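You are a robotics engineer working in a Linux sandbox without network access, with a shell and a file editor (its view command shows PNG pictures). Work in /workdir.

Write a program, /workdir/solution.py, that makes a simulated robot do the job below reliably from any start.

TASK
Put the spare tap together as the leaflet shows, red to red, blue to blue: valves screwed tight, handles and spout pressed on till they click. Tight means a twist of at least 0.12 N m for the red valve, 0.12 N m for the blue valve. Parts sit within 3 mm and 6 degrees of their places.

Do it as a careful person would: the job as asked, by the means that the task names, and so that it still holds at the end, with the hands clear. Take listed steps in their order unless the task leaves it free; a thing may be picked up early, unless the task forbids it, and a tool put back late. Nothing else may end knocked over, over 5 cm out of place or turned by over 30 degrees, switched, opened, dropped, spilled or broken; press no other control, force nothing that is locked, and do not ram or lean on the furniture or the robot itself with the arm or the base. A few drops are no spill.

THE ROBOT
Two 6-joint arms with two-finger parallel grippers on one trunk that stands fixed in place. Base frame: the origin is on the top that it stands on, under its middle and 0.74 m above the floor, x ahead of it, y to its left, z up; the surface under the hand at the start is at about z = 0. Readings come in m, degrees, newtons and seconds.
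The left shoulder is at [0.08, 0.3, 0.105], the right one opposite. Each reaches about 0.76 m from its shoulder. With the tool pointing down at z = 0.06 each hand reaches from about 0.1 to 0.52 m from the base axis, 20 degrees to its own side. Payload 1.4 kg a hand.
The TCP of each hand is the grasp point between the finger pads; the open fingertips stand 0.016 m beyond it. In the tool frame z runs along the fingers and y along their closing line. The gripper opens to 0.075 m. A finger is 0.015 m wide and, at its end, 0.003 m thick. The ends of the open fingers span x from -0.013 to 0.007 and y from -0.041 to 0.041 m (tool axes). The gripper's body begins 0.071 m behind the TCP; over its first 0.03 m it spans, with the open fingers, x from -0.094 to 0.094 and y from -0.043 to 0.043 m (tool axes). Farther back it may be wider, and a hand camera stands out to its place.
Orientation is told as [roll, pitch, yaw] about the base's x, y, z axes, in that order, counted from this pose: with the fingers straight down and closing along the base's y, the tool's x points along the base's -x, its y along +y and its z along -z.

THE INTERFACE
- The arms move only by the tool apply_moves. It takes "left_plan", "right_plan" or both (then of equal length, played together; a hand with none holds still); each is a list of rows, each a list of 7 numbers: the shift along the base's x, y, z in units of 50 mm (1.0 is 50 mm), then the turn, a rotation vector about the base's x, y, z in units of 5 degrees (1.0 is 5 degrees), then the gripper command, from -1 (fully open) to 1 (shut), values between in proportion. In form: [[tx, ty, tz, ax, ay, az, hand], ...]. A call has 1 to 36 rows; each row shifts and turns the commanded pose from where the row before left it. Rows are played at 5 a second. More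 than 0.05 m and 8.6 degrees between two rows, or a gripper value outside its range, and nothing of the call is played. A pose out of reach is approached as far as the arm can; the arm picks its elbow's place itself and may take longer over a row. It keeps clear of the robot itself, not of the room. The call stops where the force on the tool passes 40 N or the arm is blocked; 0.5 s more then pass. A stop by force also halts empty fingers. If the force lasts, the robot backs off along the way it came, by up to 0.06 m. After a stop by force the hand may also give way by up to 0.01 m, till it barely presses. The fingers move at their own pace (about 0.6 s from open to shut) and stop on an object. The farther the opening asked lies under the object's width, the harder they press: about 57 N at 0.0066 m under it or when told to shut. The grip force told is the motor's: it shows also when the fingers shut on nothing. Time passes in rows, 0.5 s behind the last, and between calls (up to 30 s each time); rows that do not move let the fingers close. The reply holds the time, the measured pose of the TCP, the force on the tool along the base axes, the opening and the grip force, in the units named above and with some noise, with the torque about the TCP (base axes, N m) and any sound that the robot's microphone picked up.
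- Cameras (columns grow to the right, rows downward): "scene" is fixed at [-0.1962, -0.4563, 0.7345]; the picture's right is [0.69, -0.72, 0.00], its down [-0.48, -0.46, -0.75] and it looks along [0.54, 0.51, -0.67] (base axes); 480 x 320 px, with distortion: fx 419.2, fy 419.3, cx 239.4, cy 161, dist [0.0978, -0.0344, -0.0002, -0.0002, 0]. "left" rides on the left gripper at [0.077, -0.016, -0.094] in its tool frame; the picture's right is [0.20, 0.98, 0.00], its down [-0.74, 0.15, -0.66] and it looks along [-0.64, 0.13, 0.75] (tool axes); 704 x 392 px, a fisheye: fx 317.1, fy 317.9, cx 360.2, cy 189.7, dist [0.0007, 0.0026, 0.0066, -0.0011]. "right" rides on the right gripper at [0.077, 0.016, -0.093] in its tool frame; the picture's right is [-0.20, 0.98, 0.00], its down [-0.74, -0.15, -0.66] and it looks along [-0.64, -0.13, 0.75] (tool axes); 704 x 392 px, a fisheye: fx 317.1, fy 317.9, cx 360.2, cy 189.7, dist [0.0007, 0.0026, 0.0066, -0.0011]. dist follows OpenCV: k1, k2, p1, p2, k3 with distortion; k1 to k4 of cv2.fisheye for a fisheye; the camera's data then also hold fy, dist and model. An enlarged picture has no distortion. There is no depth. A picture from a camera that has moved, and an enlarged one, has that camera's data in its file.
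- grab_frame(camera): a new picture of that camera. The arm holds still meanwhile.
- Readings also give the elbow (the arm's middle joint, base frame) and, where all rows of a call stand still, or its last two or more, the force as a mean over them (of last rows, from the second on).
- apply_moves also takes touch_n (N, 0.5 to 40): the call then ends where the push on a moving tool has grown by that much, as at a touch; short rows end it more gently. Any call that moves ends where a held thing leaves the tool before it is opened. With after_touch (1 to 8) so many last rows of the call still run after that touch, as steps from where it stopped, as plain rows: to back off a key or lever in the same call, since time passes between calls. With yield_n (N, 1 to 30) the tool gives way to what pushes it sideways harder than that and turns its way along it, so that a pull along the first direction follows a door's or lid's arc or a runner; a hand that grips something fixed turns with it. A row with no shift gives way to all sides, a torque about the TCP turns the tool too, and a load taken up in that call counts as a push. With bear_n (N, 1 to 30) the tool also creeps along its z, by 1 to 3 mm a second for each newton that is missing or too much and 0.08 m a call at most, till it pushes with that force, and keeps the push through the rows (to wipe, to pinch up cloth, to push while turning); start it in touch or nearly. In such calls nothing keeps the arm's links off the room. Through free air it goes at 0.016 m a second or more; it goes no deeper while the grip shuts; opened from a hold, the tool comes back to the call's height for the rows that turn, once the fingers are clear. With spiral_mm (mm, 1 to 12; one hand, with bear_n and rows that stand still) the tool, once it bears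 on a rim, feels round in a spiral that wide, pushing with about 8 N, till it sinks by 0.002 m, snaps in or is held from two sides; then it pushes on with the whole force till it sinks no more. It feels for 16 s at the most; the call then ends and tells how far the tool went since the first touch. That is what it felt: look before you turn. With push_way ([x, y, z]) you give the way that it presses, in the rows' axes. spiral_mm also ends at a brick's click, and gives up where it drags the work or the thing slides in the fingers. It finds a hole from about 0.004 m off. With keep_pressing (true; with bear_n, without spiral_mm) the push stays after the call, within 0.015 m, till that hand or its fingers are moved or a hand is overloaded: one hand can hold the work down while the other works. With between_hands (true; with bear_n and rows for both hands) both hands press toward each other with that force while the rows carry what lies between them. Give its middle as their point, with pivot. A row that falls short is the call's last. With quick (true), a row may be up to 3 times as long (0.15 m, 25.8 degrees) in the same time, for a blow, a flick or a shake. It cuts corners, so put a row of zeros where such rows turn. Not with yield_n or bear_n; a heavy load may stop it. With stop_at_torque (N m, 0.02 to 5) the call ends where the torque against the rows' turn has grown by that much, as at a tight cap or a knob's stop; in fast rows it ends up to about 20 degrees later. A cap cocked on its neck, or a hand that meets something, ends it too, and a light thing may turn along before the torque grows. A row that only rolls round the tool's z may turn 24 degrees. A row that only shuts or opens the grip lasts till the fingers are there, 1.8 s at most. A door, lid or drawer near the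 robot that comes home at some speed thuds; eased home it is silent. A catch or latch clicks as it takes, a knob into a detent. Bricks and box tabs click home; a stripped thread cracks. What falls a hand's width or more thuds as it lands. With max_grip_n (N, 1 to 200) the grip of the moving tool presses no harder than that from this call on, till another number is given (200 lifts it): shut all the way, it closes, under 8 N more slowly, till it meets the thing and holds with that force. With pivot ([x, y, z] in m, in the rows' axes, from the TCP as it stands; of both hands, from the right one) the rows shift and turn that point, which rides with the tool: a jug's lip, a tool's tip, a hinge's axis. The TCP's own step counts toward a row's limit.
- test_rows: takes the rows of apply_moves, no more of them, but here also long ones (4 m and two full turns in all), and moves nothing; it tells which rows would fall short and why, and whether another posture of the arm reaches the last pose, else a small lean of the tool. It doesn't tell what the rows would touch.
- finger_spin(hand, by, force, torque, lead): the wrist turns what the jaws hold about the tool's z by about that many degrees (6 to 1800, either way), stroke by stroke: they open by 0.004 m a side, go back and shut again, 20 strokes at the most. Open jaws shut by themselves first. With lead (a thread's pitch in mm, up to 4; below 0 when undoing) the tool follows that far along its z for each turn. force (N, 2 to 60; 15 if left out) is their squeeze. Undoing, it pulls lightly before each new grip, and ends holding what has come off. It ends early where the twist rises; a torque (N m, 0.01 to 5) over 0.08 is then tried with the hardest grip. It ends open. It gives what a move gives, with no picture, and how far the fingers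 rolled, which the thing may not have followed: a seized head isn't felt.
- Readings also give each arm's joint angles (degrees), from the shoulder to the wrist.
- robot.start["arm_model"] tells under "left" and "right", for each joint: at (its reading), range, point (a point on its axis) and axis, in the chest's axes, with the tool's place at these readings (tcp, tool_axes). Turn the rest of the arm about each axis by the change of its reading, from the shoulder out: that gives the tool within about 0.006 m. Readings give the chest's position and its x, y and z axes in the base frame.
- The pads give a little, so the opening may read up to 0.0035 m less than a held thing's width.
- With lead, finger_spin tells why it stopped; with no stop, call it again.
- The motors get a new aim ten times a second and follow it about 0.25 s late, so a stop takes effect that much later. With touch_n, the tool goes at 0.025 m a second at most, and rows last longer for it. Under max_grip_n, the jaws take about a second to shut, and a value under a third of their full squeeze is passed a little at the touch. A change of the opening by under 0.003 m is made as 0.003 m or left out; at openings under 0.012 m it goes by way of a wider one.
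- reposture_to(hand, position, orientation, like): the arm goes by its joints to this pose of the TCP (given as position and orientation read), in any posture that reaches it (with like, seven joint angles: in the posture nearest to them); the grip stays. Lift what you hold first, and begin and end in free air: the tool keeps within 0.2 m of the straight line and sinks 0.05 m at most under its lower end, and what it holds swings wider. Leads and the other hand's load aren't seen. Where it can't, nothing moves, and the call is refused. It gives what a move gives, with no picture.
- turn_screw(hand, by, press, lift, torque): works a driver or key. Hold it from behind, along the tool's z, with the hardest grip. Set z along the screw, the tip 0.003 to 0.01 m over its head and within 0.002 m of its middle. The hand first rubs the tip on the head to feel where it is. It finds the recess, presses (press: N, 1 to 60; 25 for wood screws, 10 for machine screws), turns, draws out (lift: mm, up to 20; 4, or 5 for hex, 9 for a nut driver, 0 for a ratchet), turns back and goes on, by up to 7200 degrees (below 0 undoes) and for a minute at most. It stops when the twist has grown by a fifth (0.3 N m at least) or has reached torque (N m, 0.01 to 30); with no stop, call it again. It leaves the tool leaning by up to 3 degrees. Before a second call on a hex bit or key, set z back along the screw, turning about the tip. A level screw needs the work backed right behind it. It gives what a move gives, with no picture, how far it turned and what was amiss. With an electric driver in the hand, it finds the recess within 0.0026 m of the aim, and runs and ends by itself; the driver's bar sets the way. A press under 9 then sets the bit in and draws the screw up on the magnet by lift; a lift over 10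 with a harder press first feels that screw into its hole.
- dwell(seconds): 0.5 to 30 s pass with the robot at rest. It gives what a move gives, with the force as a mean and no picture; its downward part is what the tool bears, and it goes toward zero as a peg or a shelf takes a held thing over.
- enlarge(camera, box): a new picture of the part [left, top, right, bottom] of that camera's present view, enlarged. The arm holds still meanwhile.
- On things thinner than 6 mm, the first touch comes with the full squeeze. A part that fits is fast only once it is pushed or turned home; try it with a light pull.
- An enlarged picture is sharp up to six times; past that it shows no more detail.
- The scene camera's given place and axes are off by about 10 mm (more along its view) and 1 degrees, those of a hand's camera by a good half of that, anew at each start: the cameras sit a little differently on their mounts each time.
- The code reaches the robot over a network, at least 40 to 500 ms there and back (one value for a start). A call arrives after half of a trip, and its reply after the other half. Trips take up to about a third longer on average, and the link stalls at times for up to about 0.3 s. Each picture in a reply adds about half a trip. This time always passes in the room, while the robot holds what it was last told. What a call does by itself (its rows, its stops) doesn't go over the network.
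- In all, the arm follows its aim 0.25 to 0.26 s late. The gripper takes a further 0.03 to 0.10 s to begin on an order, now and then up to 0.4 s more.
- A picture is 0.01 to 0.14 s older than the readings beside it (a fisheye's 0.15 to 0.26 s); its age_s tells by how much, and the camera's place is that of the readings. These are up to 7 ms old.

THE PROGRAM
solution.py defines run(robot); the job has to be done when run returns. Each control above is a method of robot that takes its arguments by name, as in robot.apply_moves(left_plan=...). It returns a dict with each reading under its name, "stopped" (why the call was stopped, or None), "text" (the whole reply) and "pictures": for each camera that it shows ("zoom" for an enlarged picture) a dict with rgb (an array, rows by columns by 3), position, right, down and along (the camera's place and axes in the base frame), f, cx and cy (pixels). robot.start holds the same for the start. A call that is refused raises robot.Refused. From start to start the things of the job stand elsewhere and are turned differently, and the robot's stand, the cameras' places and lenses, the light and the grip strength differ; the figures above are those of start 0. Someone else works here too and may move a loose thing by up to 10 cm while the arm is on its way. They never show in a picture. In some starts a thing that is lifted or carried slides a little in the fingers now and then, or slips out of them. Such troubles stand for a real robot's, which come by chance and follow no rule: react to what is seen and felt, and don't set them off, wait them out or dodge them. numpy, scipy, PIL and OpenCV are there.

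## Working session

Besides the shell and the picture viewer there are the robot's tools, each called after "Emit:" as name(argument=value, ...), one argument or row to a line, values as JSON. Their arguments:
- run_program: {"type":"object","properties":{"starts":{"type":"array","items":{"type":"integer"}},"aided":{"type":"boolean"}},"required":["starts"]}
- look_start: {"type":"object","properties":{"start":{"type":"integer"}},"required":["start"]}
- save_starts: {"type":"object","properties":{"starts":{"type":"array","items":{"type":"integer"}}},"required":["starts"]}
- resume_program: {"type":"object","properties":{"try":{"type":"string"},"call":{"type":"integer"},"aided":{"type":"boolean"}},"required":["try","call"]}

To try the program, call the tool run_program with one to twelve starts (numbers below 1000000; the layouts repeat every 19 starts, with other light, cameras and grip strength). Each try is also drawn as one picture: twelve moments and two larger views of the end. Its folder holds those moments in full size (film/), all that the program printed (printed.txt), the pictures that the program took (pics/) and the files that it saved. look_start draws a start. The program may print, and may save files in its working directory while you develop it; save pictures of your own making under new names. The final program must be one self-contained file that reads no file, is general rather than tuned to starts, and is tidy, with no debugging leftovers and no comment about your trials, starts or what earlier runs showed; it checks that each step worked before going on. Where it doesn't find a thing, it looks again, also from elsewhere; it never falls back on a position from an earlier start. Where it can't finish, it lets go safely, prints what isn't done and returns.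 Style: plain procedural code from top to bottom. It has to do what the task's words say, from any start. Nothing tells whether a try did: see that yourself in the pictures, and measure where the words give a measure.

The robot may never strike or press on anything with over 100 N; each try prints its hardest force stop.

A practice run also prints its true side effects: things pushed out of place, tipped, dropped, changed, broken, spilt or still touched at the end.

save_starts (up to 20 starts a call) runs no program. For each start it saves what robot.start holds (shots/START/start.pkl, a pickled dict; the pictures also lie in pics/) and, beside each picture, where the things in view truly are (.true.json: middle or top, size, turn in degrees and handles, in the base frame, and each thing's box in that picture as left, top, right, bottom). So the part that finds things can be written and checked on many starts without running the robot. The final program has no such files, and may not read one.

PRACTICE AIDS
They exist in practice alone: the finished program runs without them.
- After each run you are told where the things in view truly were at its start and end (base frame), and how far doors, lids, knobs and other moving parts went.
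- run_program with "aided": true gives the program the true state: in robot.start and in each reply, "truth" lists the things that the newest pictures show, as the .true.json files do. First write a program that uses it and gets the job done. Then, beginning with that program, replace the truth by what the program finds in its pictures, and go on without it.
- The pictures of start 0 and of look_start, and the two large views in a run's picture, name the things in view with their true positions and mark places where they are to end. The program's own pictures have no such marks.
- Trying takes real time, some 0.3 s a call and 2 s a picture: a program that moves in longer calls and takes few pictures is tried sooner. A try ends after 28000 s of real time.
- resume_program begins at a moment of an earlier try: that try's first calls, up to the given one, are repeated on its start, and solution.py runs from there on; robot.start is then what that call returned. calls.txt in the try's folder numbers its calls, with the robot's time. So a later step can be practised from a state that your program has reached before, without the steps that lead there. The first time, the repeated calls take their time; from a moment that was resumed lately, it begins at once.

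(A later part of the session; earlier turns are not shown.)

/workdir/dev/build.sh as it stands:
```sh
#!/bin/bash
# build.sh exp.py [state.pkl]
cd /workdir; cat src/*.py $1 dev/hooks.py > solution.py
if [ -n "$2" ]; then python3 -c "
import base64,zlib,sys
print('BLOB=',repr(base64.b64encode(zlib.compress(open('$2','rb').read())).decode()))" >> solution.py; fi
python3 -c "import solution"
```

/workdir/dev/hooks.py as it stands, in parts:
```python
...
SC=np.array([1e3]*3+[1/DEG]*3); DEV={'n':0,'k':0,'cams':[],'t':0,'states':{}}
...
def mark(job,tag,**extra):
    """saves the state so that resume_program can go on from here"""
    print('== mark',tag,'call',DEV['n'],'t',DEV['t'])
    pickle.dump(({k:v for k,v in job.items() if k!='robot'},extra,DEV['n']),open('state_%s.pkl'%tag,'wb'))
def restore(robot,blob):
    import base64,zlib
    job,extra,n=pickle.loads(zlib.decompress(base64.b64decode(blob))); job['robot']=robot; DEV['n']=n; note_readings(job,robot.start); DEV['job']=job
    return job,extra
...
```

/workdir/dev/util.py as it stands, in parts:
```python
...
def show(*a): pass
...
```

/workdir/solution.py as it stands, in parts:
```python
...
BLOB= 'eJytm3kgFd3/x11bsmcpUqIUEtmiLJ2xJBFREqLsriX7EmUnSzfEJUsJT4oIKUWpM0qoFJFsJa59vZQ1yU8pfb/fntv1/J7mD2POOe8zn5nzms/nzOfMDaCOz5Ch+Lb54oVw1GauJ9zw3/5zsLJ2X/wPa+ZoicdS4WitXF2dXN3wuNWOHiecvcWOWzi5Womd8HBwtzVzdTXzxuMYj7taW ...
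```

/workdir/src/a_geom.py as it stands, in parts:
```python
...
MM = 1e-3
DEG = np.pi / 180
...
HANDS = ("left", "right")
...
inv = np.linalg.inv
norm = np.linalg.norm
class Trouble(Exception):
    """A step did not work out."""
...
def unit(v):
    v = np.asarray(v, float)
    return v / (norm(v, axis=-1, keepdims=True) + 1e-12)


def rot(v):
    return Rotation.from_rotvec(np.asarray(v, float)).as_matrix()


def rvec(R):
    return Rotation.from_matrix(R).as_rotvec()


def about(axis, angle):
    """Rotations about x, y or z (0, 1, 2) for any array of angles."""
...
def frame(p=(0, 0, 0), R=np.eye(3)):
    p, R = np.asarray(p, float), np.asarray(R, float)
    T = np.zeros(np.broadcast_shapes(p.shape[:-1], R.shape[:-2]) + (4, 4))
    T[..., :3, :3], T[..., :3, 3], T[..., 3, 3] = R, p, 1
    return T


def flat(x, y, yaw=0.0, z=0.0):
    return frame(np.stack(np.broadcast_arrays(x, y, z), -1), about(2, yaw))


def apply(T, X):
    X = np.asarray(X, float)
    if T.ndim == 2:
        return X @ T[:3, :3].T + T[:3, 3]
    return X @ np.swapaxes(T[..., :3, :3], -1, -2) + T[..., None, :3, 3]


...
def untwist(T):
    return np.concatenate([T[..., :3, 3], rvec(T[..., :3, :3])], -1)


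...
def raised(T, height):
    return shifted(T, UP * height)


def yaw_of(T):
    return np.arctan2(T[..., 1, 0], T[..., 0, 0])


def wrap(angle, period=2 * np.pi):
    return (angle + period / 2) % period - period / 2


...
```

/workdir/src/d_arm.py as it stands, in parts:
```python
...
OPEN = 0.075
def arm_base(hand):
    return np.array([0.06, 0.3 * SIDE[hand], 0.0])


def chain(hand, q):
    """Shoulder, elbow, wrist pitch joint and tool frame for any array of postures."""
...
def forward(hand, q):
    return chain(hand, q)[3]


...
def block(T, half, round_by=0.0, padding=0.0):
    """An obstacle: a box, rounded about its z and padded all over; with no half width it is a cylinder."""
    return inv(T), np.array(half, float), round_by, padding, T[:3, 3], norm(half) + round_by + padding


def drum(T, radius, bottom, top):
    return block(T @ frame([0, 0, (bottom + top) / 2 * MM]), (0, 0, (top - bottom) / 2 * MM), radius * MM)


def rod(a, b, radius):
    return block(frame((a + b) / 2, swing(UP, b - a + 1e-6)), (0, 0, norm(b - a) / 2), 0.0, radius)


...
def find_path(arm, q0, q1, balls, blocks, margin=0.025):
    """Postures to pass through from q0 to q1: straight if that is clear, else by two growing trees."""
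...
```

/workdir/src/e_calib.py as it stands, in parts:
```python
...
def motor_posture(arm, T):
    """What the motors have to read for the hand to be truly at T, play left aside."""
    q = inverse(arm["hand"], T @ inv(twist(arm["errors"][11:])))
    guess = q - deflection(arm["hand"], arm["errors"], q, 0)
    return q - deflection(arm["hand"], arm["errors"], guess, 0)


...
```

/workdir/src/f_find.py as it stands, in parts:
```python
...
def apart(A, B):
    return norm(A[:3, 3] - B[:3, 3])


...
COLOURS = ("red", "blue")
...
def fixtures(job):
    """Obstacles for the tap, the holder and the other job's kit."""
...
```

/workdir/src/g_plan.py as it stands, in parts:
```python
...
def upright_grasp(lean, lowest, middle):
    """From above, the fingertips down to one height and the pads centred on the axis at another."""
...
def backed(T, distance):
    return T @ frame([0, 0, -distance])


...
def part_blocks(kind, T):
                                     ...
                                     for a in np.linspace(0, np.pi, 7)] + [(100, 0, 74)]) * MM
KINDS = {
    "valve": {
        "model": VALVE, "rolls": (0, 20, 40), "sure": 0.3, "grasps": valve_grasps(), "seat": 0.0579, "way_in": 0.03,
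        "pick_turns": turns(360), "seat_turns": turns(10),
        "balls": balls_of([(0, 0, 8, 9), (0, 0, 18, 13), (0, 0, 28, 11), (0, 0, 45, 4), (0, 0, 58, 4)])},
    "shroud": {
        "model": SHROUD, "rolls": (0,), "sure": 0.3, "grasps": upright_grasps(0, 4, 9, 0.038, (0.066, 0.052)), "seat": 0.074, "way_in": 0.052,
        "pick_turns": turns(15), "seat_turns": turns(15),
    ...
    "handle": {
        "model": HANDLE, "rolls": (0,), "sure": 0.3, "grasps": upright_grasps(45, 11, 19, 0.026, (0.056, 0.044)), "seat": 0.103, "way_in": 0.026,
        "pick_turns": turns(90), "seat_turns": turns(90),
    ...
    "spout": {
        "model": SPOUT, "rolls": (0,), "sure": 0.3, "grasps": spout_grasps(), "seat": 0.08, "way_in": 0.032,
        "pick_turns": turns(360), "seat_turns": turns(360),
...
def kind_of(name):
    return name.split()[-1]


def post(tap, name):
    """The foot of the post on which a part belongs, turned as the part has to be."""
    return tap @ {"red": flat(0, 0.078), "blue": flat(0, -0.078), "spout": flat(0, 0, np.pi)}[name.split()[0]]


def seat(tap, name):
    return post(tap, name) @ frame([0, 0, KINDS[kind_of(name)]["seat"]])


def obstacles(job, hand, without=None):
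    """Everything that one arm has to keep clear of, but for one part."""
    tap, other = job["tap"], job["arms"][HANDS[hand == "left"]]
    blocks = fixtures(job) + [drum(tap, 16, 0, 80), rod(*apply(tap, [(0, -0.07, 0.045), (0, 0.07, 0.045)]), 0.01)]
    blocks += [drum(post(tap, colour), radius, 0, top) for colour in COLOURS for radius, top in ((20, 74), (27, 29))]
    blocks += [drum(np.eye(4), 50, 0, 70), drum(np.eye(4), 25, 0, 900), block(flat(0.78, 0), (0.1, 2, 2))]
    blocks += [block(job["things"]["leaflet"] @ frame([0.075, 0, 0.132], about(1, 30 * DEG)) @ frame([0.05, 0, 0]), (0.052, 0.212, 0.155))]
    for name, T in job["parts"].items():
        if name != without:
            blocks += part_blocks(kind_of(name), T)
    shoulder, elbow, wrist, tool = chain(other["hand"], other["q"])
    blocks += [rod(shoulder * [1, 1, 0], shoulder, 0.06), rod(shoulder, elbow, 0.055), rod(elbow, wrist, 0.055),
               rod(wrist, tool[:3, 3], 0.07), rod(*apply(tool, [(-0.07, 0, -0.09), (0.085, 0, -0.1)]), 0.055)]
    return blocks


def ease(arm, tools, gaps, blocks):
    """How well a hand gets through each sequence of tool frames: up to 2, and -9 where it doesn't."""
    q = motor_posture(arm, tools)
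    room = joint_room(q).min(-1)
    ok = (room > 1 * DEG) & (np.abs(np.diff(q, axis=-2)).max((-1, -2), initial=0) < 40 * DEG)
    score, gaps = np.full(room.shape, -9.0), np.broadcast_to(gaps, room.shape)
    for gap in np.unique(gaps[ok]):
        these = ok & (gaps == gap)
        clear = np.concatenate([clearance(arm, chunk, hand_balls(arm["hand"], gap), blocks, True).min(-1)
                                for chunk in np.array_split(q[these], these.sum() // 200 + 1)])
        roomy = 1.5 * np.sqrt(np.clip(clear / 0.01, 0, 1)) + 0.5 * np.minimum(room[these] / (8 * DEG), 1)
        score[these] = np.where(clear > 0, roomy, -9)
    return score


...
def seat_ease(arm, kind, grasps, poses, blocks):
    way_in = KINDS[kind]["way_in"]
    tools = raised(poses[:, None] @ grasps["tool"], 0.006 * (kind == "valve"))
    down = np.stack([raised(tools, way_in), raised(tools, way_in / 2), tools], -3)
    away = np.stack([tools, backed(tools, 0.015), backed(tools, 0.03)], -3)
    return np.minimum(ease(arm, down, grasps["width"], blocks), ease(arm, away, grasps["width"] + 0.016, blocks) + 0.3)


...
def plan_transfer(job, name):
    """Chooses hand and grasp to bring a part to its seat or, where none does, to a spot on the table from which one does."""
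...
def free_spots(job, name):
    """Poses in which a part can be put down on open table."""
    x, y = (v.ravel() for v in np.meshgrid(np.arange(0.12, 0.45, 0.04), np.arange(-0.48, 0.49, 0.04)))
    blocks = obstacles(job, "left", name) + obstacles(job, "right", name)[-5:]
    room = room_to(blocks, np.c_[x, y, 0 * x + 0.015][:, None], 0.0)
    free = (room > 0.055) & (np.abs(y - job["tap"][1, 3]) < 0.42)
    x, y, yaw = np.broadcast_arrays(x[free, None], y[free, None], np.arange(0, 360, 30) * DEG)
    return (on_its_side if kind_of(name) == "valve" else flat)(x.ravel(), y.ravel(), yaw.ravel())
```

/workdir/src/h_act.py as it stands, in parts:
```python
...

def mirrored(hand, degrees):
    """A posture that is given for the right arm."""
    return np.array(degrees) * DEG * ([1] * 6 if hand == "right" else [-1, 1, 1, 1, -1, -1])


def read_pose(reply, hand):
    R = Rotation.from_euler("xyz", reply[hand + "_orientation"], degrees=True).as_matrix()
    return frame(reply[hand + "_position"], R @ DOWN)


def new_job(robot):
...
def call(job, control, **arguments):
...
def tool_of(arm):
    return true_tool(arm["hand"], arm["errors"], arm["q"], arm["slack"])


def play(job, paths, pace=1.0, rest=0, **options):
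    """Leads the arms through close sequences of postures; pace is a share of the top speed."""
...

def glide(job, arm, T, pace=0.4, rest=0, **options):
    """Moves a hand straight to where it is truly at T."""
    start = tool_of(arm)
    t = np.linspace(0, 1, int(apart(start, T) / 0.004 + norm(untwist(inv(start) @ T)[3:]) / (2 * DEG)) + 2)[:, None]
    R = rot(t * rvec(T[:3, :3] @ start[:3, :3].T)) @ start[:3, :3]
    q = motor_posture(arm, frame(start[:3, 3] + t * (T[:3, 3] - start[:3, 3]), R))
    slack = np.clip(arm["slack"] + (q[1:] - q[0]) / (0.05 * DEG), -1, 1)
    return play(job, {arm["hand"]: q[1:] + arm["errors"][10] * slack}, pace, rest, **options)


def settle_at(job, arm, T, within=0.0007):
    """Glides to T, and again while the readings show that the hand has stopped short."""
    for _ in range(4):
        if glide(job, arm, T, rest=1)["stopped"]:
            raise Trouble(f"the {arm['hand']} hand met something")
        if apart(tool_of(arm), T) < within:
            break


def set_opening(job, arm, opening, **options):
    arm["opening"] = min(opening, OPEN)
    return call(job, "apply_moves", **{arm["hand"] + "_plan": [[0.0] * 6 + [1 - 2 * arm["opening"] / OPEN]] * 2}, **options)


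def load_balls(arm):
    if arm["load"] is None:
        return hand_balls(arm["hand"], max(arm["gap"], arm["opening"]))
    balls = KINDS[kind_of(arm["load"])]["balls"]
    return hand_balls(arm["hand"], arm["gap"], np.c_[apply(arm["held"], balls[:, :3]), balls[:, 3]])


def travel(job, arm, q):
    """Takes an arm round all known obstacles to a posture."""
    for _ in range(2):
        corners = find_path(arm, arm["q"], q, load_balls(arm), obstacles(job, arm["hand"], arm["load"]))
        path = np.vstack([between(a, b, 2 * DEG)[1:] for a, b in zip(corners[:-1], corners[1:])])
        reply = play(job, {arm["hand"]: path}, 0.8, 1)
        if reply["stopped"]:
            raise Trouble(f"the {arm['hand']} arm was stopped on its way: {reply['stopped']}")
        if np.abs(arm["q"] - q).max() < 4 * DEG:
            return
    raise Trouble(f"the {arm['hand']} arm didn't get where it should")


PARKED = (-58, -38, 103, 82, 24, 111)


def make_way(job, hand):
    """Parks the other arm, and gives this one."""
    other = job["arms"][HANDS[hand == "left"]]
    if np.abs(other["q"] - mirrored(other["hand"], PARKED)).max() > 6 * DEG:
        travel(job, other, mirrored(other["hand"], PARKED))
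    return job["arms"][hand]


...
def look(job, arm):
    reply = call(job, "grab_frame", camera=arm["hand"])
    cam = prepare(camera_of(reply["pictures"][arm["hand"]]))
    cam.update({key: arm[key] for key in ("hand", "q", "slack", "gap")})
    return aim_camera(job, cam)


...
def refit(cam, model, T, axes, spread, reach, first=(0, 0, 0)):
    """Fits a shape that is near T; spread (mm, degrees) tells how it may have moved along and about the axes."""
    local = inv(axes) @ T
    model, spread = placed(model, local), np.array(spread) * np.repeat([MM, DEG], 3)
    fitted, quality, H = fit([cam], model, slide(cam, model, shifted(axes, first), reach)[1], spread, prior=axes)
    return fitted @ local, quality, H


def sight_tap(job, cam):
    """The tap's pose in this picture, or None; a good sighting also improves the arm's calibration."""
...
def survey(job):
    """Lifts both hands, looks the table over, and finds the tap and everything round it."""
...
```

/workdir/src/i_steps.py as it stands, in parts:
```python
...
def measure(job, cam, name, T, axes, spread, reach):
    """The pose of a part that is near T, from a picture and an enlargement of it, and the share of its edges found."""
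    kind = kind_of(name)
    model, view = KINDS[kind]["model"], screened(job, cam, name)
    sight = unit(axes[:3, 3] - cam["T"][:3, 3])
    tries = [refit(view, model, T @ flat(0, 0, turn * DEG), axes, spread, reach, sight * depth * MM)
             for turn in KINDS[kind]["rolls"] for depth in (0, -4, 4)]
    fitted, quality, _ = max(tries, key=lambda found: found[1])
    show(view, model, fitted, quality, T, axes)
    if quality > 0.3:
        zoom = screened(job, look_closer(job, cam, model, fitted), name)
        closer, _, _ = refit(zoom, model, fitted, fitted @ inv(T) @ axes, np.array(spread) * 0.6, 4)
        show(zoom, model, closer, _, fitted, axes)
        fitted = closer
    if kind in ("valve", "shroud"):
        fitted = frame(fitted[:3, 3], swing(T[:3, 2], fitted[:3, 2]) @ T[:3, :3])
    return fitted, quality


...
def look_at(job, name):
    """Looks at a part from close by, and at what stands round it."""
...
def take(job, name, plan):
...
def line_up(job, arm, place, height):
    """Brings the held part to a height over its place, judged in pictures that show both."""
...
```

```bash
cd /workdir
python3 - <<'E'
s=open('/workdir/src/g_plan.py').read()
a=s.index('def obstacles(job'); b=s.index('def ease(arm')
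s=s[:a]+'''def scenery(job, without=None):
    """Everything on the table, but for one part."""
    tap = job["tap"]
    blocks = fixtures(job) + [drum(tap, 16, 0, 80), rod(*apply(tap, [(0, -0.07, 0.045), (0, 0.07, 0.045)]), 0.01)]
    blocks += [drum(post(tap, colour), radius, 0, top) for colour in COLOURS for radius, top in ((20, 74), (27, 29))]
    blocks += [drum(np.eye(4), 50, 0, 70), drum(np.eye(4), 25, 0, 900), block(flat(0.78, 0), (0.1, 2, 2))]
    blocks += [block(job["things"]["leaflet"] @ frame([0.075, 0, 0.132], about(1, 30 * DEG)) @ frame([0.05, 0, 0]), (0.052, 0.212, 0.155))]
    for name, T in job["parts"].items():
        if name != without:
            blocks += part_blocks(kind_of(name), T)
    return blocks


def other_hand(hand):
    return HANDS[hand == "left"]


def mirrored(hand, degrees):
    """A posture that is given for the right arm."""
    return np.array(degrees) * DEG * ([1] * 6 if hand == "right" else [-1, 1, 1, 1, -1, -1])


PARKED = (-58, -38, 103, 82, 24, 111)


def obstacles(job, hand, without=None, other_posture=None):
    """What one arm has to keep clear of: the scenery and the other arm, parked unless its posture is given."""
    other = other_hand(hand)
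    shoulder, elbow, wrist, tool = chain(other, mirrored(other, PARKED) if other_posture is None else other_posture)
    return scenery(job, without) + [
        rod(shoulder * [1, 1, 0], shoulder, 0.06), rod(shoulder, elbow, 0.055), rod(elbow, wrist, 0.055),
        rod(wrist, tool[:3, 3], 0.07), rod(*apply(tool, [(-0.07, 0, -0.09), (0.085, 0, -0.1)]), 0.055)]


'''+s[b:]
s=s.replace('''    blocks = obstacles(job, "left", name) + obstacles(job, "right", name)[-5:]
''','''    blocks = scenery(job, name) + [drum(frame(arm_base(hand)), 70, 0, 100) for hand in HANDS]
''')
s=s.replace('"seat": 0.0579','"seat": 0.059')
s+='''

SPARE_TURN = 30 * DEG


def plan_strokes(job, name):
    """Chooses a hand, its grasp on a valve in its post at the start of a stroke, the stroke's angle and a way to come by."""
    yaws, plans = np.arange(360, 0, -10) * DEG, []
    place = seat(job["tap"], name)
    for arm, lean in product(job["arms"].values(), (0, -15, 15, -30, 30)):
        blocks = obstacles(job, arm["hand"], name)
        grasps = flat(0, 0, yaws) @ upright_grasp(lean, 21.5, 28)
        turning = ease(arm, np.stack([place @ grasps, raised(place, THREAD) @ grasps], 1), 0.04, blocks)
        for way in np.array([(0, 0, -50), (-35, 0, -10), (35, 0, -10)]) * MM:
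            tools = np.stack([raised(place, THREAD) @ grasps @ frame(way * t) for t in (1, 0.5)], 1)
            coming = ease(arm, tools, 0.05, blocks)
            for span in (120, 60):
                worst = np.min([np.roll(turning, -k) for k in range(span // 10 + 4)] + [coming], 0)
                score = worst + span / 200 - abs(lean) / 60 - 0.03 * np.abs(motor_posture(arm, place @ grasps)[:, 5] + span * DEG / 2)
                k = score.argmax()
                plans.append({"score": score[k], "hand": arm["hand"], "tool": grasps[k], "span": span * DEG, "way": way})
    plan = max(plans, key=lambda plan: plan["score"])
    if plan["score"] < -3:
        raise Trouble(f"no hand has room to turn the {name}")
    return plan
'''
s=s.replace('KINDS = {','THREAD, PITCH = 0.006, 0.002\nKINDS = {')
s=s.replace('0.006 * (kind == "valve")','THREAD * (kind == "valve")')
open('/workdir/src/g_plan.py','w').write(s)

s=open('/workdir/src/h_act.py').read()
a=s.index('def mirrored'); b=s.index('def read_pose'); s=s[:a]+s[b:]
s=s.replace('''PARKED = (-58, -38, 103, 82, 24, 111)


''','')
s=s.replace('''        corners = find_path(arm, arm["q"], q, load_balls(arm), obstacles(job, arm["hand"], arm["load"]))''','''        blocks = obstacles(job, arm["hand"], arm["load"], job["arms"][other_hand(arm["hand"])]["q"])
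        corners = find_path(arm, arm["q"], q, load_balls(arm), blocks)''')
s=s.replace('job["arms"][HANDS[hand == "left"]]','job["arms"][other_hand(hand)]')
a=s.index('def glide('); b=s.index('def settle_at')
s=s[:a]+'''def follow(job, arm, tools, pace, rest=0, **options):
    """Leads a hand through a close sequence of true tool frames, the first being where it is."""
    q = motor_posture(arm, tools)
    slack = np.clip(arm["slack"] + (q[1:] - q[0]) / (0.05 * DEG), -1, 1)
    return play(job, {arm["hand"]: q[1:] + arm["errors"][10] * slack}, pace, rest, **options)


def glide(job, arm, T, pace=0.4, rest=0, **options):
    """Moves a hand straight to where it is truly at T."""
    start = tool_of(arm)
    t = np.linspace(0, 1, int(apart(start, T) / 0.004 + norm(untwist(inv(start) @ T)[3:]) / (2 * DEG)) + 2)[:, None]
    R = rot(t * rvec(T[:3, :3] @ start[:3, :3].T)) @ start[:3, :3]
    return follow(job, arm, frame(start[:3, 3] + t * (T[:3, 3] - start[:3, 3]), R), pace, rest, **options)


def press(job, arm, force, rows, **options):
    """Lets a hand creep straight down till it pushes with that force."""
    ends = forward(arm["hand"], motor_posture(arm, np.array([tool_of(arm), raised(tool_of(arm), -0.01)])))
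    way = [float(v) for v in unit(ends[1, :3, 3] - ends[0, :3, 3])]
    still = [[0.0] * 6 + [1 - 2 * arm["opening"] / OPEN]] * rows
    return call(job, "apply_moves", **{arm["hand"] + "_plan": still}, bear_n=force, push_way=way, **options)


'''+s[b:]
open('/workdir/src/h_act.py','w').write(s)

s=open('/workdir/src/i_steps.py').read()
s=s.replace('''        closer, _, _ = refit(zoom''','''        closer, sharp, _ = refit(zoom''').replace('show(zoom, model, closer, _,','show(zoom, model, closer, sharp,')
s+='''

def let_go(job, arm, pose):
    job["parts"][arm["load"]], arm["load"] = pose, None
    set_opening(job, arm, arm["gap"] + 0.016)
    glide(job, arm, backed(tool_of(arm), 0.035), 0.3, 1)


def put_down(job, arm, pose):
    travel(job, arm, motor_posture(arm, raised(pose, 0.03) @ inv(arm["held"])))
    settle_at(job, arm, raised(pose, 0.006) @ inv(arm["held"]), 0.002)
    press(job, arm, 2, 8)
    print("put down", untwist(inv(pose) @ tool_of(arm) @ arm["held"]) * SC)
    let_go(job, arm, pose)


def height_over(arm, place):
    print("   at", untwist(inv(place) @ tool_of(arm) @ arm["held"]) * SC)
    return (inv(place) @ tool_of(arm) @ arm["held"])[2, 3]


def put_on(job, arm, place):
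    name = arm["load"]
    kind = kind_of(name)
    travel(job, arm, motor_posture(arm, raised(place, KINDS[kind]["way_in"] + 0.006) @ inv(arm["held"])))
    for height in KINDS[kind]["mouths"]:
        seen = line_up(job, arm, place, height + 0.0035)
    mark(job, "lined_" + name.replace(" ", "_"), hand=arm["hand"], seen=seen, place=place)
    press(job, arm, 4, 16)
    if height_over(arm, seen) > height - 0.004:
        press(job, arm, 8, 10, spiral_mm=4)
        if height_over(arm, seen) > height - 0.004:
            raise Trouble(f"the {name} doesn't go in")
    if kind in ("handle", "spout"):
        for force in (12, 20, 30):
            reply = press(job, arm, force, 16)
            height_over(arm, seen)
            if "click" in reply["text"]:
                break
    let_go(job, arm, raised(place, THREAD * (kind == "valve")))


def screw_tight(job, name):
    plan = plan_strokes(job, name)
    print({k: v for k, v in plan.items() if k != "tool"}, plan["tool"][:3, 2])
    arm = make_way(job, plan["hand"])
    set_opening(job, arm, 0.05)

    def tool(turn, height):
        return seat(tap, name) @ flat(0, 0, -np.asarray(turn), height) @ plan["tool"]

    def turn_now():
        return wrap(-yaw_of(inv(seat(tap, name)) @ tool_of(arm) @ inv(plan["tool"])) - 1.0) + 1.0

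    def roll(to, height, pace, **options):
        turns = np.linspace(turn_now(), to, 40)
        return follow(job, arm, tool(turns, np.linspace(left, height, 40)), pace, **options)

    tap, left = job["tap"], THREAD
    travel(job, arm, motor_posture(arm, tool(0, left) @ frame(plan["way"])))
    for _ in range(2):
        tap = sight_tap(job, look(job, arm))
        settle_at(job, arm, tool(0, left), 0.001)
    for stroke in range(int(2 * THREAD / PITCH * 2 * np.pi / plan["span"])):
        set_opening(job, arm, 0.0, max_grip_n=18)
        width = arm["gap"]
        reply = roll(plan["span"], left - 0.002, 1.0, stop_at_torque=0.12)
        left = max(left - PITCH * turn_now() / (2 * np.pi), 0)
        print("stroke", stroke, width, arm["gap"], turn_now() / DEG, left)
        twist_held = 0
        if reply["stopped"]:
            set_opening(job, arm, 0.0, max_grip_n=200)
            while twist_held < 0.35 and turn_now() < plan["span"] + SPARE_TURN - 5 * DEG:
                reply = roll(turn_now() + 3 * DEG, left, 0.5, rest=2)
                twist_held = reply[arm["hand"] + "_torque"][2]
                print("twist", twist_held, arm["gap"], turn_now() / DEG, arm["force"])
        set_opening(job, arm, 0.04)
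        roll(0, left, 1.0)
        if twist_held >= 0.35:
            break
        settle_at(job, arm, tool(0, left), 0.0015)
    set_opening(job, arm, 0.05)
    cam = look(job, arm)
    place = seat(sight_tap(job, cam), name)
    T, quality = measure(job, cam, name, place, place, (2, 2, 4, 1, 1, 12), 16)
    print("valve", untwist(inv(place) @ T) * SC, quality)
    job["parts"][name] = seat(job["tap"], name)
    glide(job, arm, tool(0, THREAD) @ frame(plan["way"]), 0.3, 1)


def fit_part(job, name):
    for _ in range(4):
        look_at(job, name)
        plan = plan_transfer(job, name)
        print(name, {k: v for k, v in plan.items() if np.ndim(v) == 0}, plan["tool"][2, :3])
        arm = take(job, name, plan)
        if plan["to_seat"]:
            put_on(job, arm, plan["end"])
            break
        put_down(job, arm, plan["end"])
    if kind_of(name) == "valve":
        mark(job, "in_" + name.replace(" ", "_"))
        screw_tight(job, name)


ORDER = [f"{colour} {kind}" for kind in ("valve", "shroud", "handle") for colour in COLOURS] + ["spout"]
'''
open('/workdir/src/i_steps.py','w').write(s)
s=open('/workdir/src/g_plan.py').read()
s=s.replace('"way_in": 0.03,','"way_in": 0.03, "mouths": (0.015,),').replace('"way_in": 0.052,','"way_in": 0.052, "mouths": (0.047, 0.023),').replace('"way_in": 0.026,','"way_in": 0.026, "mouths": (0.018,),').replace('"way_in": 0.032,','"way_in": 0.032, "mouths": (0.023,),')
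open('/workdir/src/g_plan.py','w').write(s)
E
cat > dev/exp6.py <<'E'


def run(robot):
    if 'BLOB' in globals():
        job,x=restore(robot,BLOB)
    else:
        job=new_job(robot); survey(job)
        print({k:(T[:3,3]*1e3).round() for k,T in job['parts'].items()})
    for name in ORDER:
        if name not in job['seated']:
            mark(job,name.replace(' ','_'))
            fit_part(job,name); job['seated'].append(name)
    for h in HANDS: make_way(job,h)
E
dev/build.sh dev/exp6.py
```

```text
(no output)
```

Emit:
run_program(
  starts=[7],
  aided=true,
)

```text
start 7: the program crashed; ended at 662 s after 408 calls; force stops 0; side effects: none; picture: runs/016_start7/film.png
truly, at the start (base frame, m): valve shroud middle [0.154, 0.21, 0.014], turned -95.0 degrees; valve shroud middle [0.222, 0.313, 0.014], turned 171.0 degrees; red valve middle [0.229, -0.169, 0.013], turned -93.0 degrees; red cross handle middle [0.564, 0.314, 0.014], turned 150.0 degrees; blue valve middle [0.209, -0.047, 0.011], turned 172.0 degrees; blue cross handle middle [0.383, -0.042, 0.014], turned 135.0 degrees; swan spout middle [0.368, -0.153, 0.089], turned -97.0 degrees; valve holder middle [0.415, -0.23, 0.014], turned -93.0 degrees; filter spout middle [0.387, 0.448, 0.085], turned -30.0 degrees; spout holder middle [0.36, 0.48, 0.013], turned -90.0 degrees; hose connector middle [0.32, 0.48, 0.036], turned -90.0 degrees; flow knob middle [0.23, 0.48, 0.011], turned -90.0 degrees; filter housing middle [0.425, 0.585, 0.051], turned -90.0 degrees; filter housing middle [0.33, 0.585, 0.051], turned -90.0 degrees; tap leaflet middle [0.583, -0.019, 0.133], turned -92.0 degrees; filter housing middle [0.235, 0.585, 0.051], turned -90.0 degrees
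truly, at the end (base frame, m): valve shroud middle [0.291, 0.058, 0.09], turned -64.0 degrees; valve shroud middle [0.289, -0.097, 0.09], turned -38.0 degrees; red valve middle [0.29, 0.058, 0.091], turned 179.0 degrees; red cross handle middle [0.29, 0.058, 0.12], turned 90.0 degrees; blue valve middle [0.29, -0.098, 0.091], turned 161.0 degrees; blue cross handle middle [0.409, 0.023, 0.014], turned 135.0 degrees; swan spout middle [0.368, -0.153, 0.089], turned -97.0 degrees; tap leaflet middle [0.583, -0.019, 0.133], turned -92.0 degrees; valve holder middle [0.415, -0.23, 0.014], turned -93.0 degrees
n=121 moved [ 1.9  0.3 -4.6 -0.3 -2.7  0.7]
   d111 fit handle q=0.45 n=469 moved [-3.4 -0.2  3.5  0.3  1.1 -0.8]
   d112 fit tap q=0.72 n=590 moved [ 1.8 -1.5  0.6 -0.3  0.3  0.3]
   d113 fit handle q=0.53 n=120 moved [-0.2 -0.2 -0.4  0.3  0.3  0.1]
   d114 fit handle q=0.49 n=460 moved [-0.1  0.2  0.7 -0.4  0.1 -0.4]
miss [-1.67 -1.97  8.41 -0.61  0.93 -0.15]
   d115 fit tap q=0.71 n=600 moved [ 0.7 -1.4  0.5 -0.2  0.4  0.2]
   d116 fit handle q=0.55 n=121 moved [ 0.1 -0.2 -0.8  0.4 -0.2  0.2]
   d117 fit handle q=0.51 n=457 moved [-0.1  0.1  0.7 -0.3  0.1 -0.1]
miss [-0.24  0.55  0.34  0.32 -0.19  0.05]
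== mark lined_red_handle call 400 t 638.5
   #401 apply_moves {'bear_n': 4, 'push_way': [0.017, -0.018, -1.0]} -> None | F [-1.3, -0.3, 2.8] | left joints allow a turn about the tool's z of: [120.0, -120.0]
   at [-1.97 -0.99  5.89  0.05  0.1   0.1 ]
   #402 apply_moves {'bear_n': 12, 'push_way': [0.016, -0.017, -1.0]} -> None | F [-0.6, -1.1, 13.4] | left joints allow a turn about the tool's z of: [120.0, -120.0]
   at [-2.16 -1.38  4.64  0.19 -0.18  0.09]
   #403 apply_moves {'bear_n': 20, 'push_way': [0.016, -0.017, -1.0]} -> None | F [-1.8, 0.4, 17.1] | left joints allow a turn about the tool's z of: [120.0, -120.0] heard: snap
   at [-2.12 -1.81  2.97  0.26 -0.54  0.08]
   #404 apply_moves {'bear_n': 30, 'push_way': [0.015, -0.016, -1.0]} -> None | F [-1.1, 0.3, 30.4] | left joints allow a turn about the tool's z of: [120.0, -120.0]
   at [-2.87 -2.69 -3.02  0.26 -0.68  0.08]
== mark blue_handle call 406 t 658.0
   d118 fit tap q=0.72 n=517 moved [-3.5 -2.8 -4.   0.1  1.1  0.1]
   d119 fit handle q=0.03 n=132 moved [ 0.5  1.7  1.2 -0.2 -0.1 -0.8]
Traceback (most recent call last):
  File "solution.py", line 1749, in run
    try: _run(robot)
         ~~~~^^^^^^^
  File "solution.py", line 1711, in run
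    fit_part(job,name); job['seated'].append(name)
    ~~~~~~~~^^^^^^^^^^
  File "solution.py", line 1686, in fit_part
    look_at(job, name)
    ~~~~~~~^^^^^^^^^^^
  File "solution.py", line 1555, in look_at
    measure_loose(job, cam, name, 2.0)
    ~~~~~~~~~~~~~^^^^^^^^^^^^^^^^^^^^^
  File "solution.py", line 1527, in measure_loose
    raise Trouble(f"the {name} isn't where it was")
<run_path>.Trouble: the blue handle isn't where it was
```

```bash
cd /workdir/runs/016_start7 && grep -v ' fit ' printed.txt | sed -e "s/[a-z]* joints allow a turn about the tool's z of: [^]]*]//" -e 's/np.float64//g' -e 's/; the commanded pose is now the measured one//g' | cut -c1-210 | head -150
```

```text
{'spout': array([ 409., -152.,   27.]), 'blue valve': array([204., -75.,  15.]), 'red valve': array([ 220., -134.,   15.]), 'blue handle': array([370., -34.,   0.]), 'red handle': array([543., 320.,   0.]), 're
== mark red_valve call 16 t 17.1
red valve {'opening': (0.044), 'width': (0.022), 'cost': (0.09460579150472115), 'seats': np.True_, 'score': (1.5308502089987666), 'hand': 'right', 'to_seat': True} [ 0.77  0.   -0.64]
gap 0.0256 0.022 [ 0.7 -1.1  0.6]
miss [-5.82  1.94 12.93  0.81  0.07  0.54]
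miss [ 0.45 -0.29  3.75 -0.08 -0.46 -0.16]
miss [ 1.16 -0.33 -0.07 -0.17  0.03 -0.26]
miss [ 0.68 -0.37  0.04 -0.15  0.02  0.02]
== mark lined_red_valve call 52 t 78.3
   #53 apply_moves {'bear_n': 4, 'push_way': [0.001, 0.007, -1.0]} -> None | F [-1.5, -1.4, 3.4] | 
   at [ 0.74 -1.13  7.19  0.16 -0.98 -0.36]
== mark in_red_valve call 55 t 85.1
{'score': (2.319429703789297), 'hand': 'left', 'span': 2.0943951023931953, 'way': array([ 0.  ,  0.  , -0.05])} [ 0.  0. -1.]
   #68 apply_moves {'stop_at_torque': 0.12} -> None | F [0.6, -2.9, 9.7] | 
stroke 0 0.0242 0.024 119.59609685511418 0.00533557723969381
   #73 apply_moves {'stop_at_torque': 0.12} -> None | F [-0.3, -0.5, 4.1] | 
stroke 1 0.024 0.0235 119.58483250646843 0.004671217059102319
   #78 apply_moves {'stop_at_torque': 0.12} -> None | F [1.2, -1.6, 6.5] | 
stroke 2 0.0235 0.0216 119.74241543940023 0.004005981417772317
   #83 apply_moves {'stop_at_torque': 0.12} -> None | F [1.0, -2.5, 8.3] | 
stroke 3 0.0217 0.0217 119.74512959369036 0.003340730697807371
   #88 apply_moves {'stop_at_torque': 0.12} -> None | F [1.0, -1.0, 6.3] | 
stroke 4 0.0217 0.0216 119.66961063764245 0.002675899527598246
   #93 apply_moves {'stop_at_torque': 0.12} -> None | F [0.9, -2.7, 5.9] | 
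stroke 5 0.0217 0.0216 119.44591745108637 0.0020123110973144327
   #98 apply_moves {'stop_at_torque': 0.12} -> None | F [1.0, -1.9, 6.5] | 
stroke 6 0.0216 0.0216 119.56699808320624 0.001348049996852176
   #103 apply_moves {'stop_at_torque': 0.12} -> None | F [-0.4, -0.1, 1.4] | 
stroke 7 0.0216 0.0216 119.46791919622281 0.0006843393346509381
   #108 apply_moves {'stop_at_torque': 0.12} -> None | F [0.6, -2.7, 6.3] | 
stroke 8 0.0216 0.0216 119.37198104290052 2.1161662190379688e-05
   #114 apply_moves {'stop_at_torque': 0.12} -> stopped in row 3 (left hand): the torque grew by the amount asked | F [0.2, -1.2, 1.2] |  stopped in row 3 (left hand): the torque grew by the amount asked
stroke 9 0.0217 0.0217 8.7918921181537 0
twist 0.09 0.0211 9.64825416867558 [ 2.1 -1.1  1.1]
twist 0.25 0.0211 12.304488253121095 [ 0.6  0.2 -0.4]
twist 0.17 0.0211 15.09001551565637 [-1.   0.1  0.5]
twist 0.23 0.0211 18.19469811644628 [-1.1  0.5  0.5]
twist 0.29 0.0211 20.804145749083304 [-1.2 -1.   0. ]
twist 0.54 0.0212 21.88687538085534 [ 1.5 -1.6 -0.6]
valve [ 0.46  0.51  0.26  1.   -1.61  0.  ] 0.7452163601682914
== mark blue_valve call 127 t 232.8
blue valve {'opening': (0.044), 'width': (0.022), 'cost': (0.05181818181818176), 'seats': np.True_, 'score': (1.685671721270582), 'hand': 'left', 'to_seat': True} [ 0.87  0.   -0.5 ]
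gap 0.0255 0.022 [ 0.5 -0.2  0.3]
miss [ 0.9   4.07 12.86  0.64  0.24  0.53]
miss [-1.81  0.58 -2.18  1.46  2.52 -0.21]
miss [ 0.08  0.19 -0.28  0.08  0.61  0.16]
== mark lined_blue_valve call 164 t 296.5
   #165 apply_moves {'bear_n': 4, 'push_way': [0.004, -0.035, -0.999]} -> None | F [-0.4, 0.2, 2.7] | 
   at [ 1.69 -0.4   3.7  -0.15 -1.26 -0.08]
== mark in_blue_valve call 167 t 304.5
{'score': (2.0032752637001803), 'hand': 'right', 'span': 1.0471975511965976, 'way': array([ 0.  ,  0.  , -0.05])} [ 0.  0. -1.]
   #179 apply_moves {'stop_at_torque': 0.12} -> None | F [-1.0, 2.3, 2.3] | 
stroke 0 0.0229 0.0217 59.921835070080256 0.005667100916277332
   #184 apply_moves {'stop_at_torque': 0.12} -> None | F [-0.6, 0.2, 5.2] | 
stroke 1 0.0217 0.0217 59.6218791733757 0.005335868254203023
   #189 apply_moves {'stop_at_torque': 0.12} -> None | F [-1.7, -1.6, -1.3] | 
stroke 2 0.0217 0.0217 59.52227778585316 0.005005188933170505
   #194 apply_moves {'stop_at_torque': 0.12} -> None | F [-1.1, -0.1, -0.1] | 
stroke 3 0.0217 0.0217 59.31884402232208 0.00467563979971316
   #199 apply_moves {'stop_at_torque': 0.12} -> None | F [-1.0, -0.4, 1.2] | 
stroke 4 0.0217 0.0217 59.42192366936515 0.00434551800155002
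   #204 apply_moves {'stop_at_torque': 0.12} -> None | F [-0.2, -0.3, 5.0] | 
stroke 5 0.0217 0.0217 59.22538667663263 0.004016488075568728
   #210 apply_moves {'stop_at_torque': 0.12} -> None | F [0.6, 0.6, 4.0] | 
stroke 6 0.0217 0.0217 59.422321947259775 0.003686364064750618
   #215 apply_moves {'stop_at_torque': 0.12} -> None | F [-0.2, -0.7, 0.6] | 
stroke 7 0.0217 0.0217 59.72457357823348 0.0033545608782048764
   #220 apply_moves {'stop_at_torque': 0.12} -> None | F [-0.6, -1.1, 1.2] | 
stroke 8 0.0216 0.0216 59.22464930596055 0.0030255350487273175
   #225 apply_moves {'stop_at_torque': 0.12} -> None | F [-1.0, -2.1, 0.4] | 
stroke 9 0.0217 0.0217 59.62009068481994 0.0026943123227005403
   #230 apply_moves {'stop_at_torque': 0.12} -> None | F [-1.2, -1.3, 3.3] | 
stroke 10 0.0217 0.0217 59.42026956640866 0.00236419971399827
   #235 apply_moves {'stop_at_torque': 0.12} -> None | F [-0.4, 1.2, 3.4] | 
stroke 11 0.0217 0.0217 59.52106800287058 0.002033527113982322
   #240 apply_moves {'stop_at_torque': 0.12} -> None | F [1.8, 1.3, 7.1] | 
stroke 12 0.0217 0.0217 59.32687445171915 0.001703933367028327
   #245 apply_moves {'stop_at_torque': 0.12} -> None | F [0.0, -0.4, 1.4] | 
stroke 13 0.0217 0.0217 59.017531106085166 0.0013760581942167426
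   #250 apply_moves {'stop_at_torque': 0.12} -> None | F [1.4, 0.9, 3.7] | 
stroke 14 0.0217 0.0217 59.423881818850035 0.0010459255174453536
   #255 apply_moves {'stop_at_torque': 0.12} -> None | F [-1.1, -0.7, 0.9] | 
stroke 15 0.0216 0.0216 59.52330155029928 0.0007152405088325798
   #260 apply_moves {'stop_at_torque': 0.12} -> None | F [0.8, 1.4, 5.4] | 
stroke 16 0.0217 0.0217 59.42154555512846 0.00038512081130408834
   #265 apply_moves {'stop_at_torque': 0.12} -> stopped in row 8 (right hand): the torque grew by the amount asked | F [0.4, 2.0, 1.8] |  stopped in row 8 (right hand): the torque grew by the amount asked
stroke 17 0.0217 0.0217 56.72150681555278 7.000132899546177e-05
twist 0.11 0.0211 58.31314691624891 [-3.7 -0.3  0.8]
twist 0.2 0.0211 61.020022851225264 [0.3 3.  3.9]
twist 0.23 0.0211 63.520635507630175 [0.5 2.8 0.5]
twist 0.16 0.0211 66.31926545367845 [-1.3 -1.6  0.7]
twist 0.16 0.0211 69.318798236441 [ 1.6 -0.7  0.8]
twist 0.55 0.0212 70.71128932054982 [-1.2  0.6  0.1]
valve [ 0.28 -1.18 -0.72 -1.42 -0.02 -0.  ] 0.6635385325282421
== mark red_shroud call 278 t 503.8
red shroud {'opening': (0.066), 'width': (0.038), 'cost': (0.0), 'seats': np.True_, 'score': (1.5599842043641146), 'hand': 'left', 'to_seat': True} [ 0.  0. -1.]
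gap 0.0378 0.038 [ 0.2 -0.9  0.8]
miss [-4.65  2.76 10.05 -0.05 -1.    0.24]
miss [ 0.67 -0.1  -0.25  0.25  0.04 -0.18]
miss [ 0.58 -0.14 23.87  0.16  0.09 -0.17]
miss [ 0.77  1.38  0.84 -0.61  0.86 -0.6 ]
miss [ 0.95 -0.19  0.23  0.42 -0.43  0.24]
miss [-0.97  0.06 -0.55 -0.04  0.07 -0.22]
== mark lined_red_shroud call 327 t 557.0
   #328 apply_moves {'bear_n': 4, 'push_way': [0.02, -0.017, -1.0]} -> None | F [-0.1, -0.3, 7.1] | 
   at [-0.84  0.39  2.89  0.03  0.21 -0.12]
== mark blue_shroud call 330 t 563.3
blue shroud {'opening': (0.066), 'width': (0.038), 'cost': (0.08163265306122448), 'seats': np.True_, 'score': (1.3753232440133312), 'hand': 'left', 'to_seat': True} [ 0.17  0.   -0.98]
gap 0.0376 0.038 [-0.1 -0.6  0.4]
miss [ 3.58  0.17  8.05  0.67  1.73 -0.21]
miss [-0.43 -0.41 -0.04  0.28 -0.25  0.17]
miss [-0.7  -0.26 23.9   0.29 -0.27  0.14]
miss [-1.1   0.72  0.72 -0.03 -0.48  0.1 ]
miss [ 0.82 -0.17 -1.39  0.21  0.03  0.  ]
miss [-0.59  1.01  0.77 -0.06  0.18 -0.  ]
== mark lined_blue_shroud call 370 t 602.3
   #371 apply_moves {'bear_n': 4, 'push_way': [0.012, -0.033, -0.999]} -> None | F [-0.5, -0.7, 5.2] | 
   at [-0.27 -0.21  2.38 -0.07  0.29 -0.  ]
== mark red_handle call 373 t 608.5
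red handle {'opening': (0.056), 'width': (0.026), 'cost': (0.08163265306122448), 'seats': np.True_, 'score': (1.8953678310795958), 'hand': 'left', 'to_seat': True} [-0.17  0.   -0.98]
gap 0.0256 0.026 [ 2.6 -0.1  5.1]
miss [-1.67 -1.97  8.41 -0.61  0.93 -0.15]
miss [-0.24  0.55  0.34  0.32 -0.19  0.05]
== mark lined_red_handle call 400 t 638.5
   #401 apply_moves {'bear_n': 4, 'push_way': [0.017, -0.018, -1.0]} -> None | F [-1.3, -0.3, 2.8] | 
   at [-1.97 -0.99  5.89  0.05  0.1   0.1 ]
   #402 apply_moves {'bear_n': 12, 'push_way': [0.016, -0.017, -1.0]} -> None | F [-0.6, -1.1, 13.4] | 
   at [-2.16 -1.38  4.64  0.19 -0.18  0.09]
   #403 apply_moves {'bear_n': 20, 'push_way': [0.016, -0.017, -1.0]} -> None | F [-1.8, 0.4, 17.1] |  heard: snap
   at [-2.12 -1.81  2.97  0.26 -0.54  0.08]
   #404 apply_moves {'bear_n': 30, 'push_way': [0.015, -0.016, -1.0]} -> None | F [-1.1, 0.3, 30.4] | 
   at [-2.87 -2.69 -3.02  0.26 -0.68  0.08]
== mark blue_handle call 406 t 658.0
Traceback (most recent call last):
  File "solution.py", line 1749, in run
    try: _run(robot)
         ~~~~^^^^^^^
  File "solution.py", line 1711, in run
    fit_part(job,name); job['seated'].append(name)
    ~~~~~~~~^^^^^^^^^^
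  File "solution.py", line 1686, in fit_part
    look_at(job, name)
    ~~~~~~~^^^^^^^^^^^
  File "solution.py", line 1555, in look_at
    measure_loose(job, cam, name, 2.0)
    ~~~~~~~~~~~~~^^^^^^^^^^^^^^^^^^^^^
```

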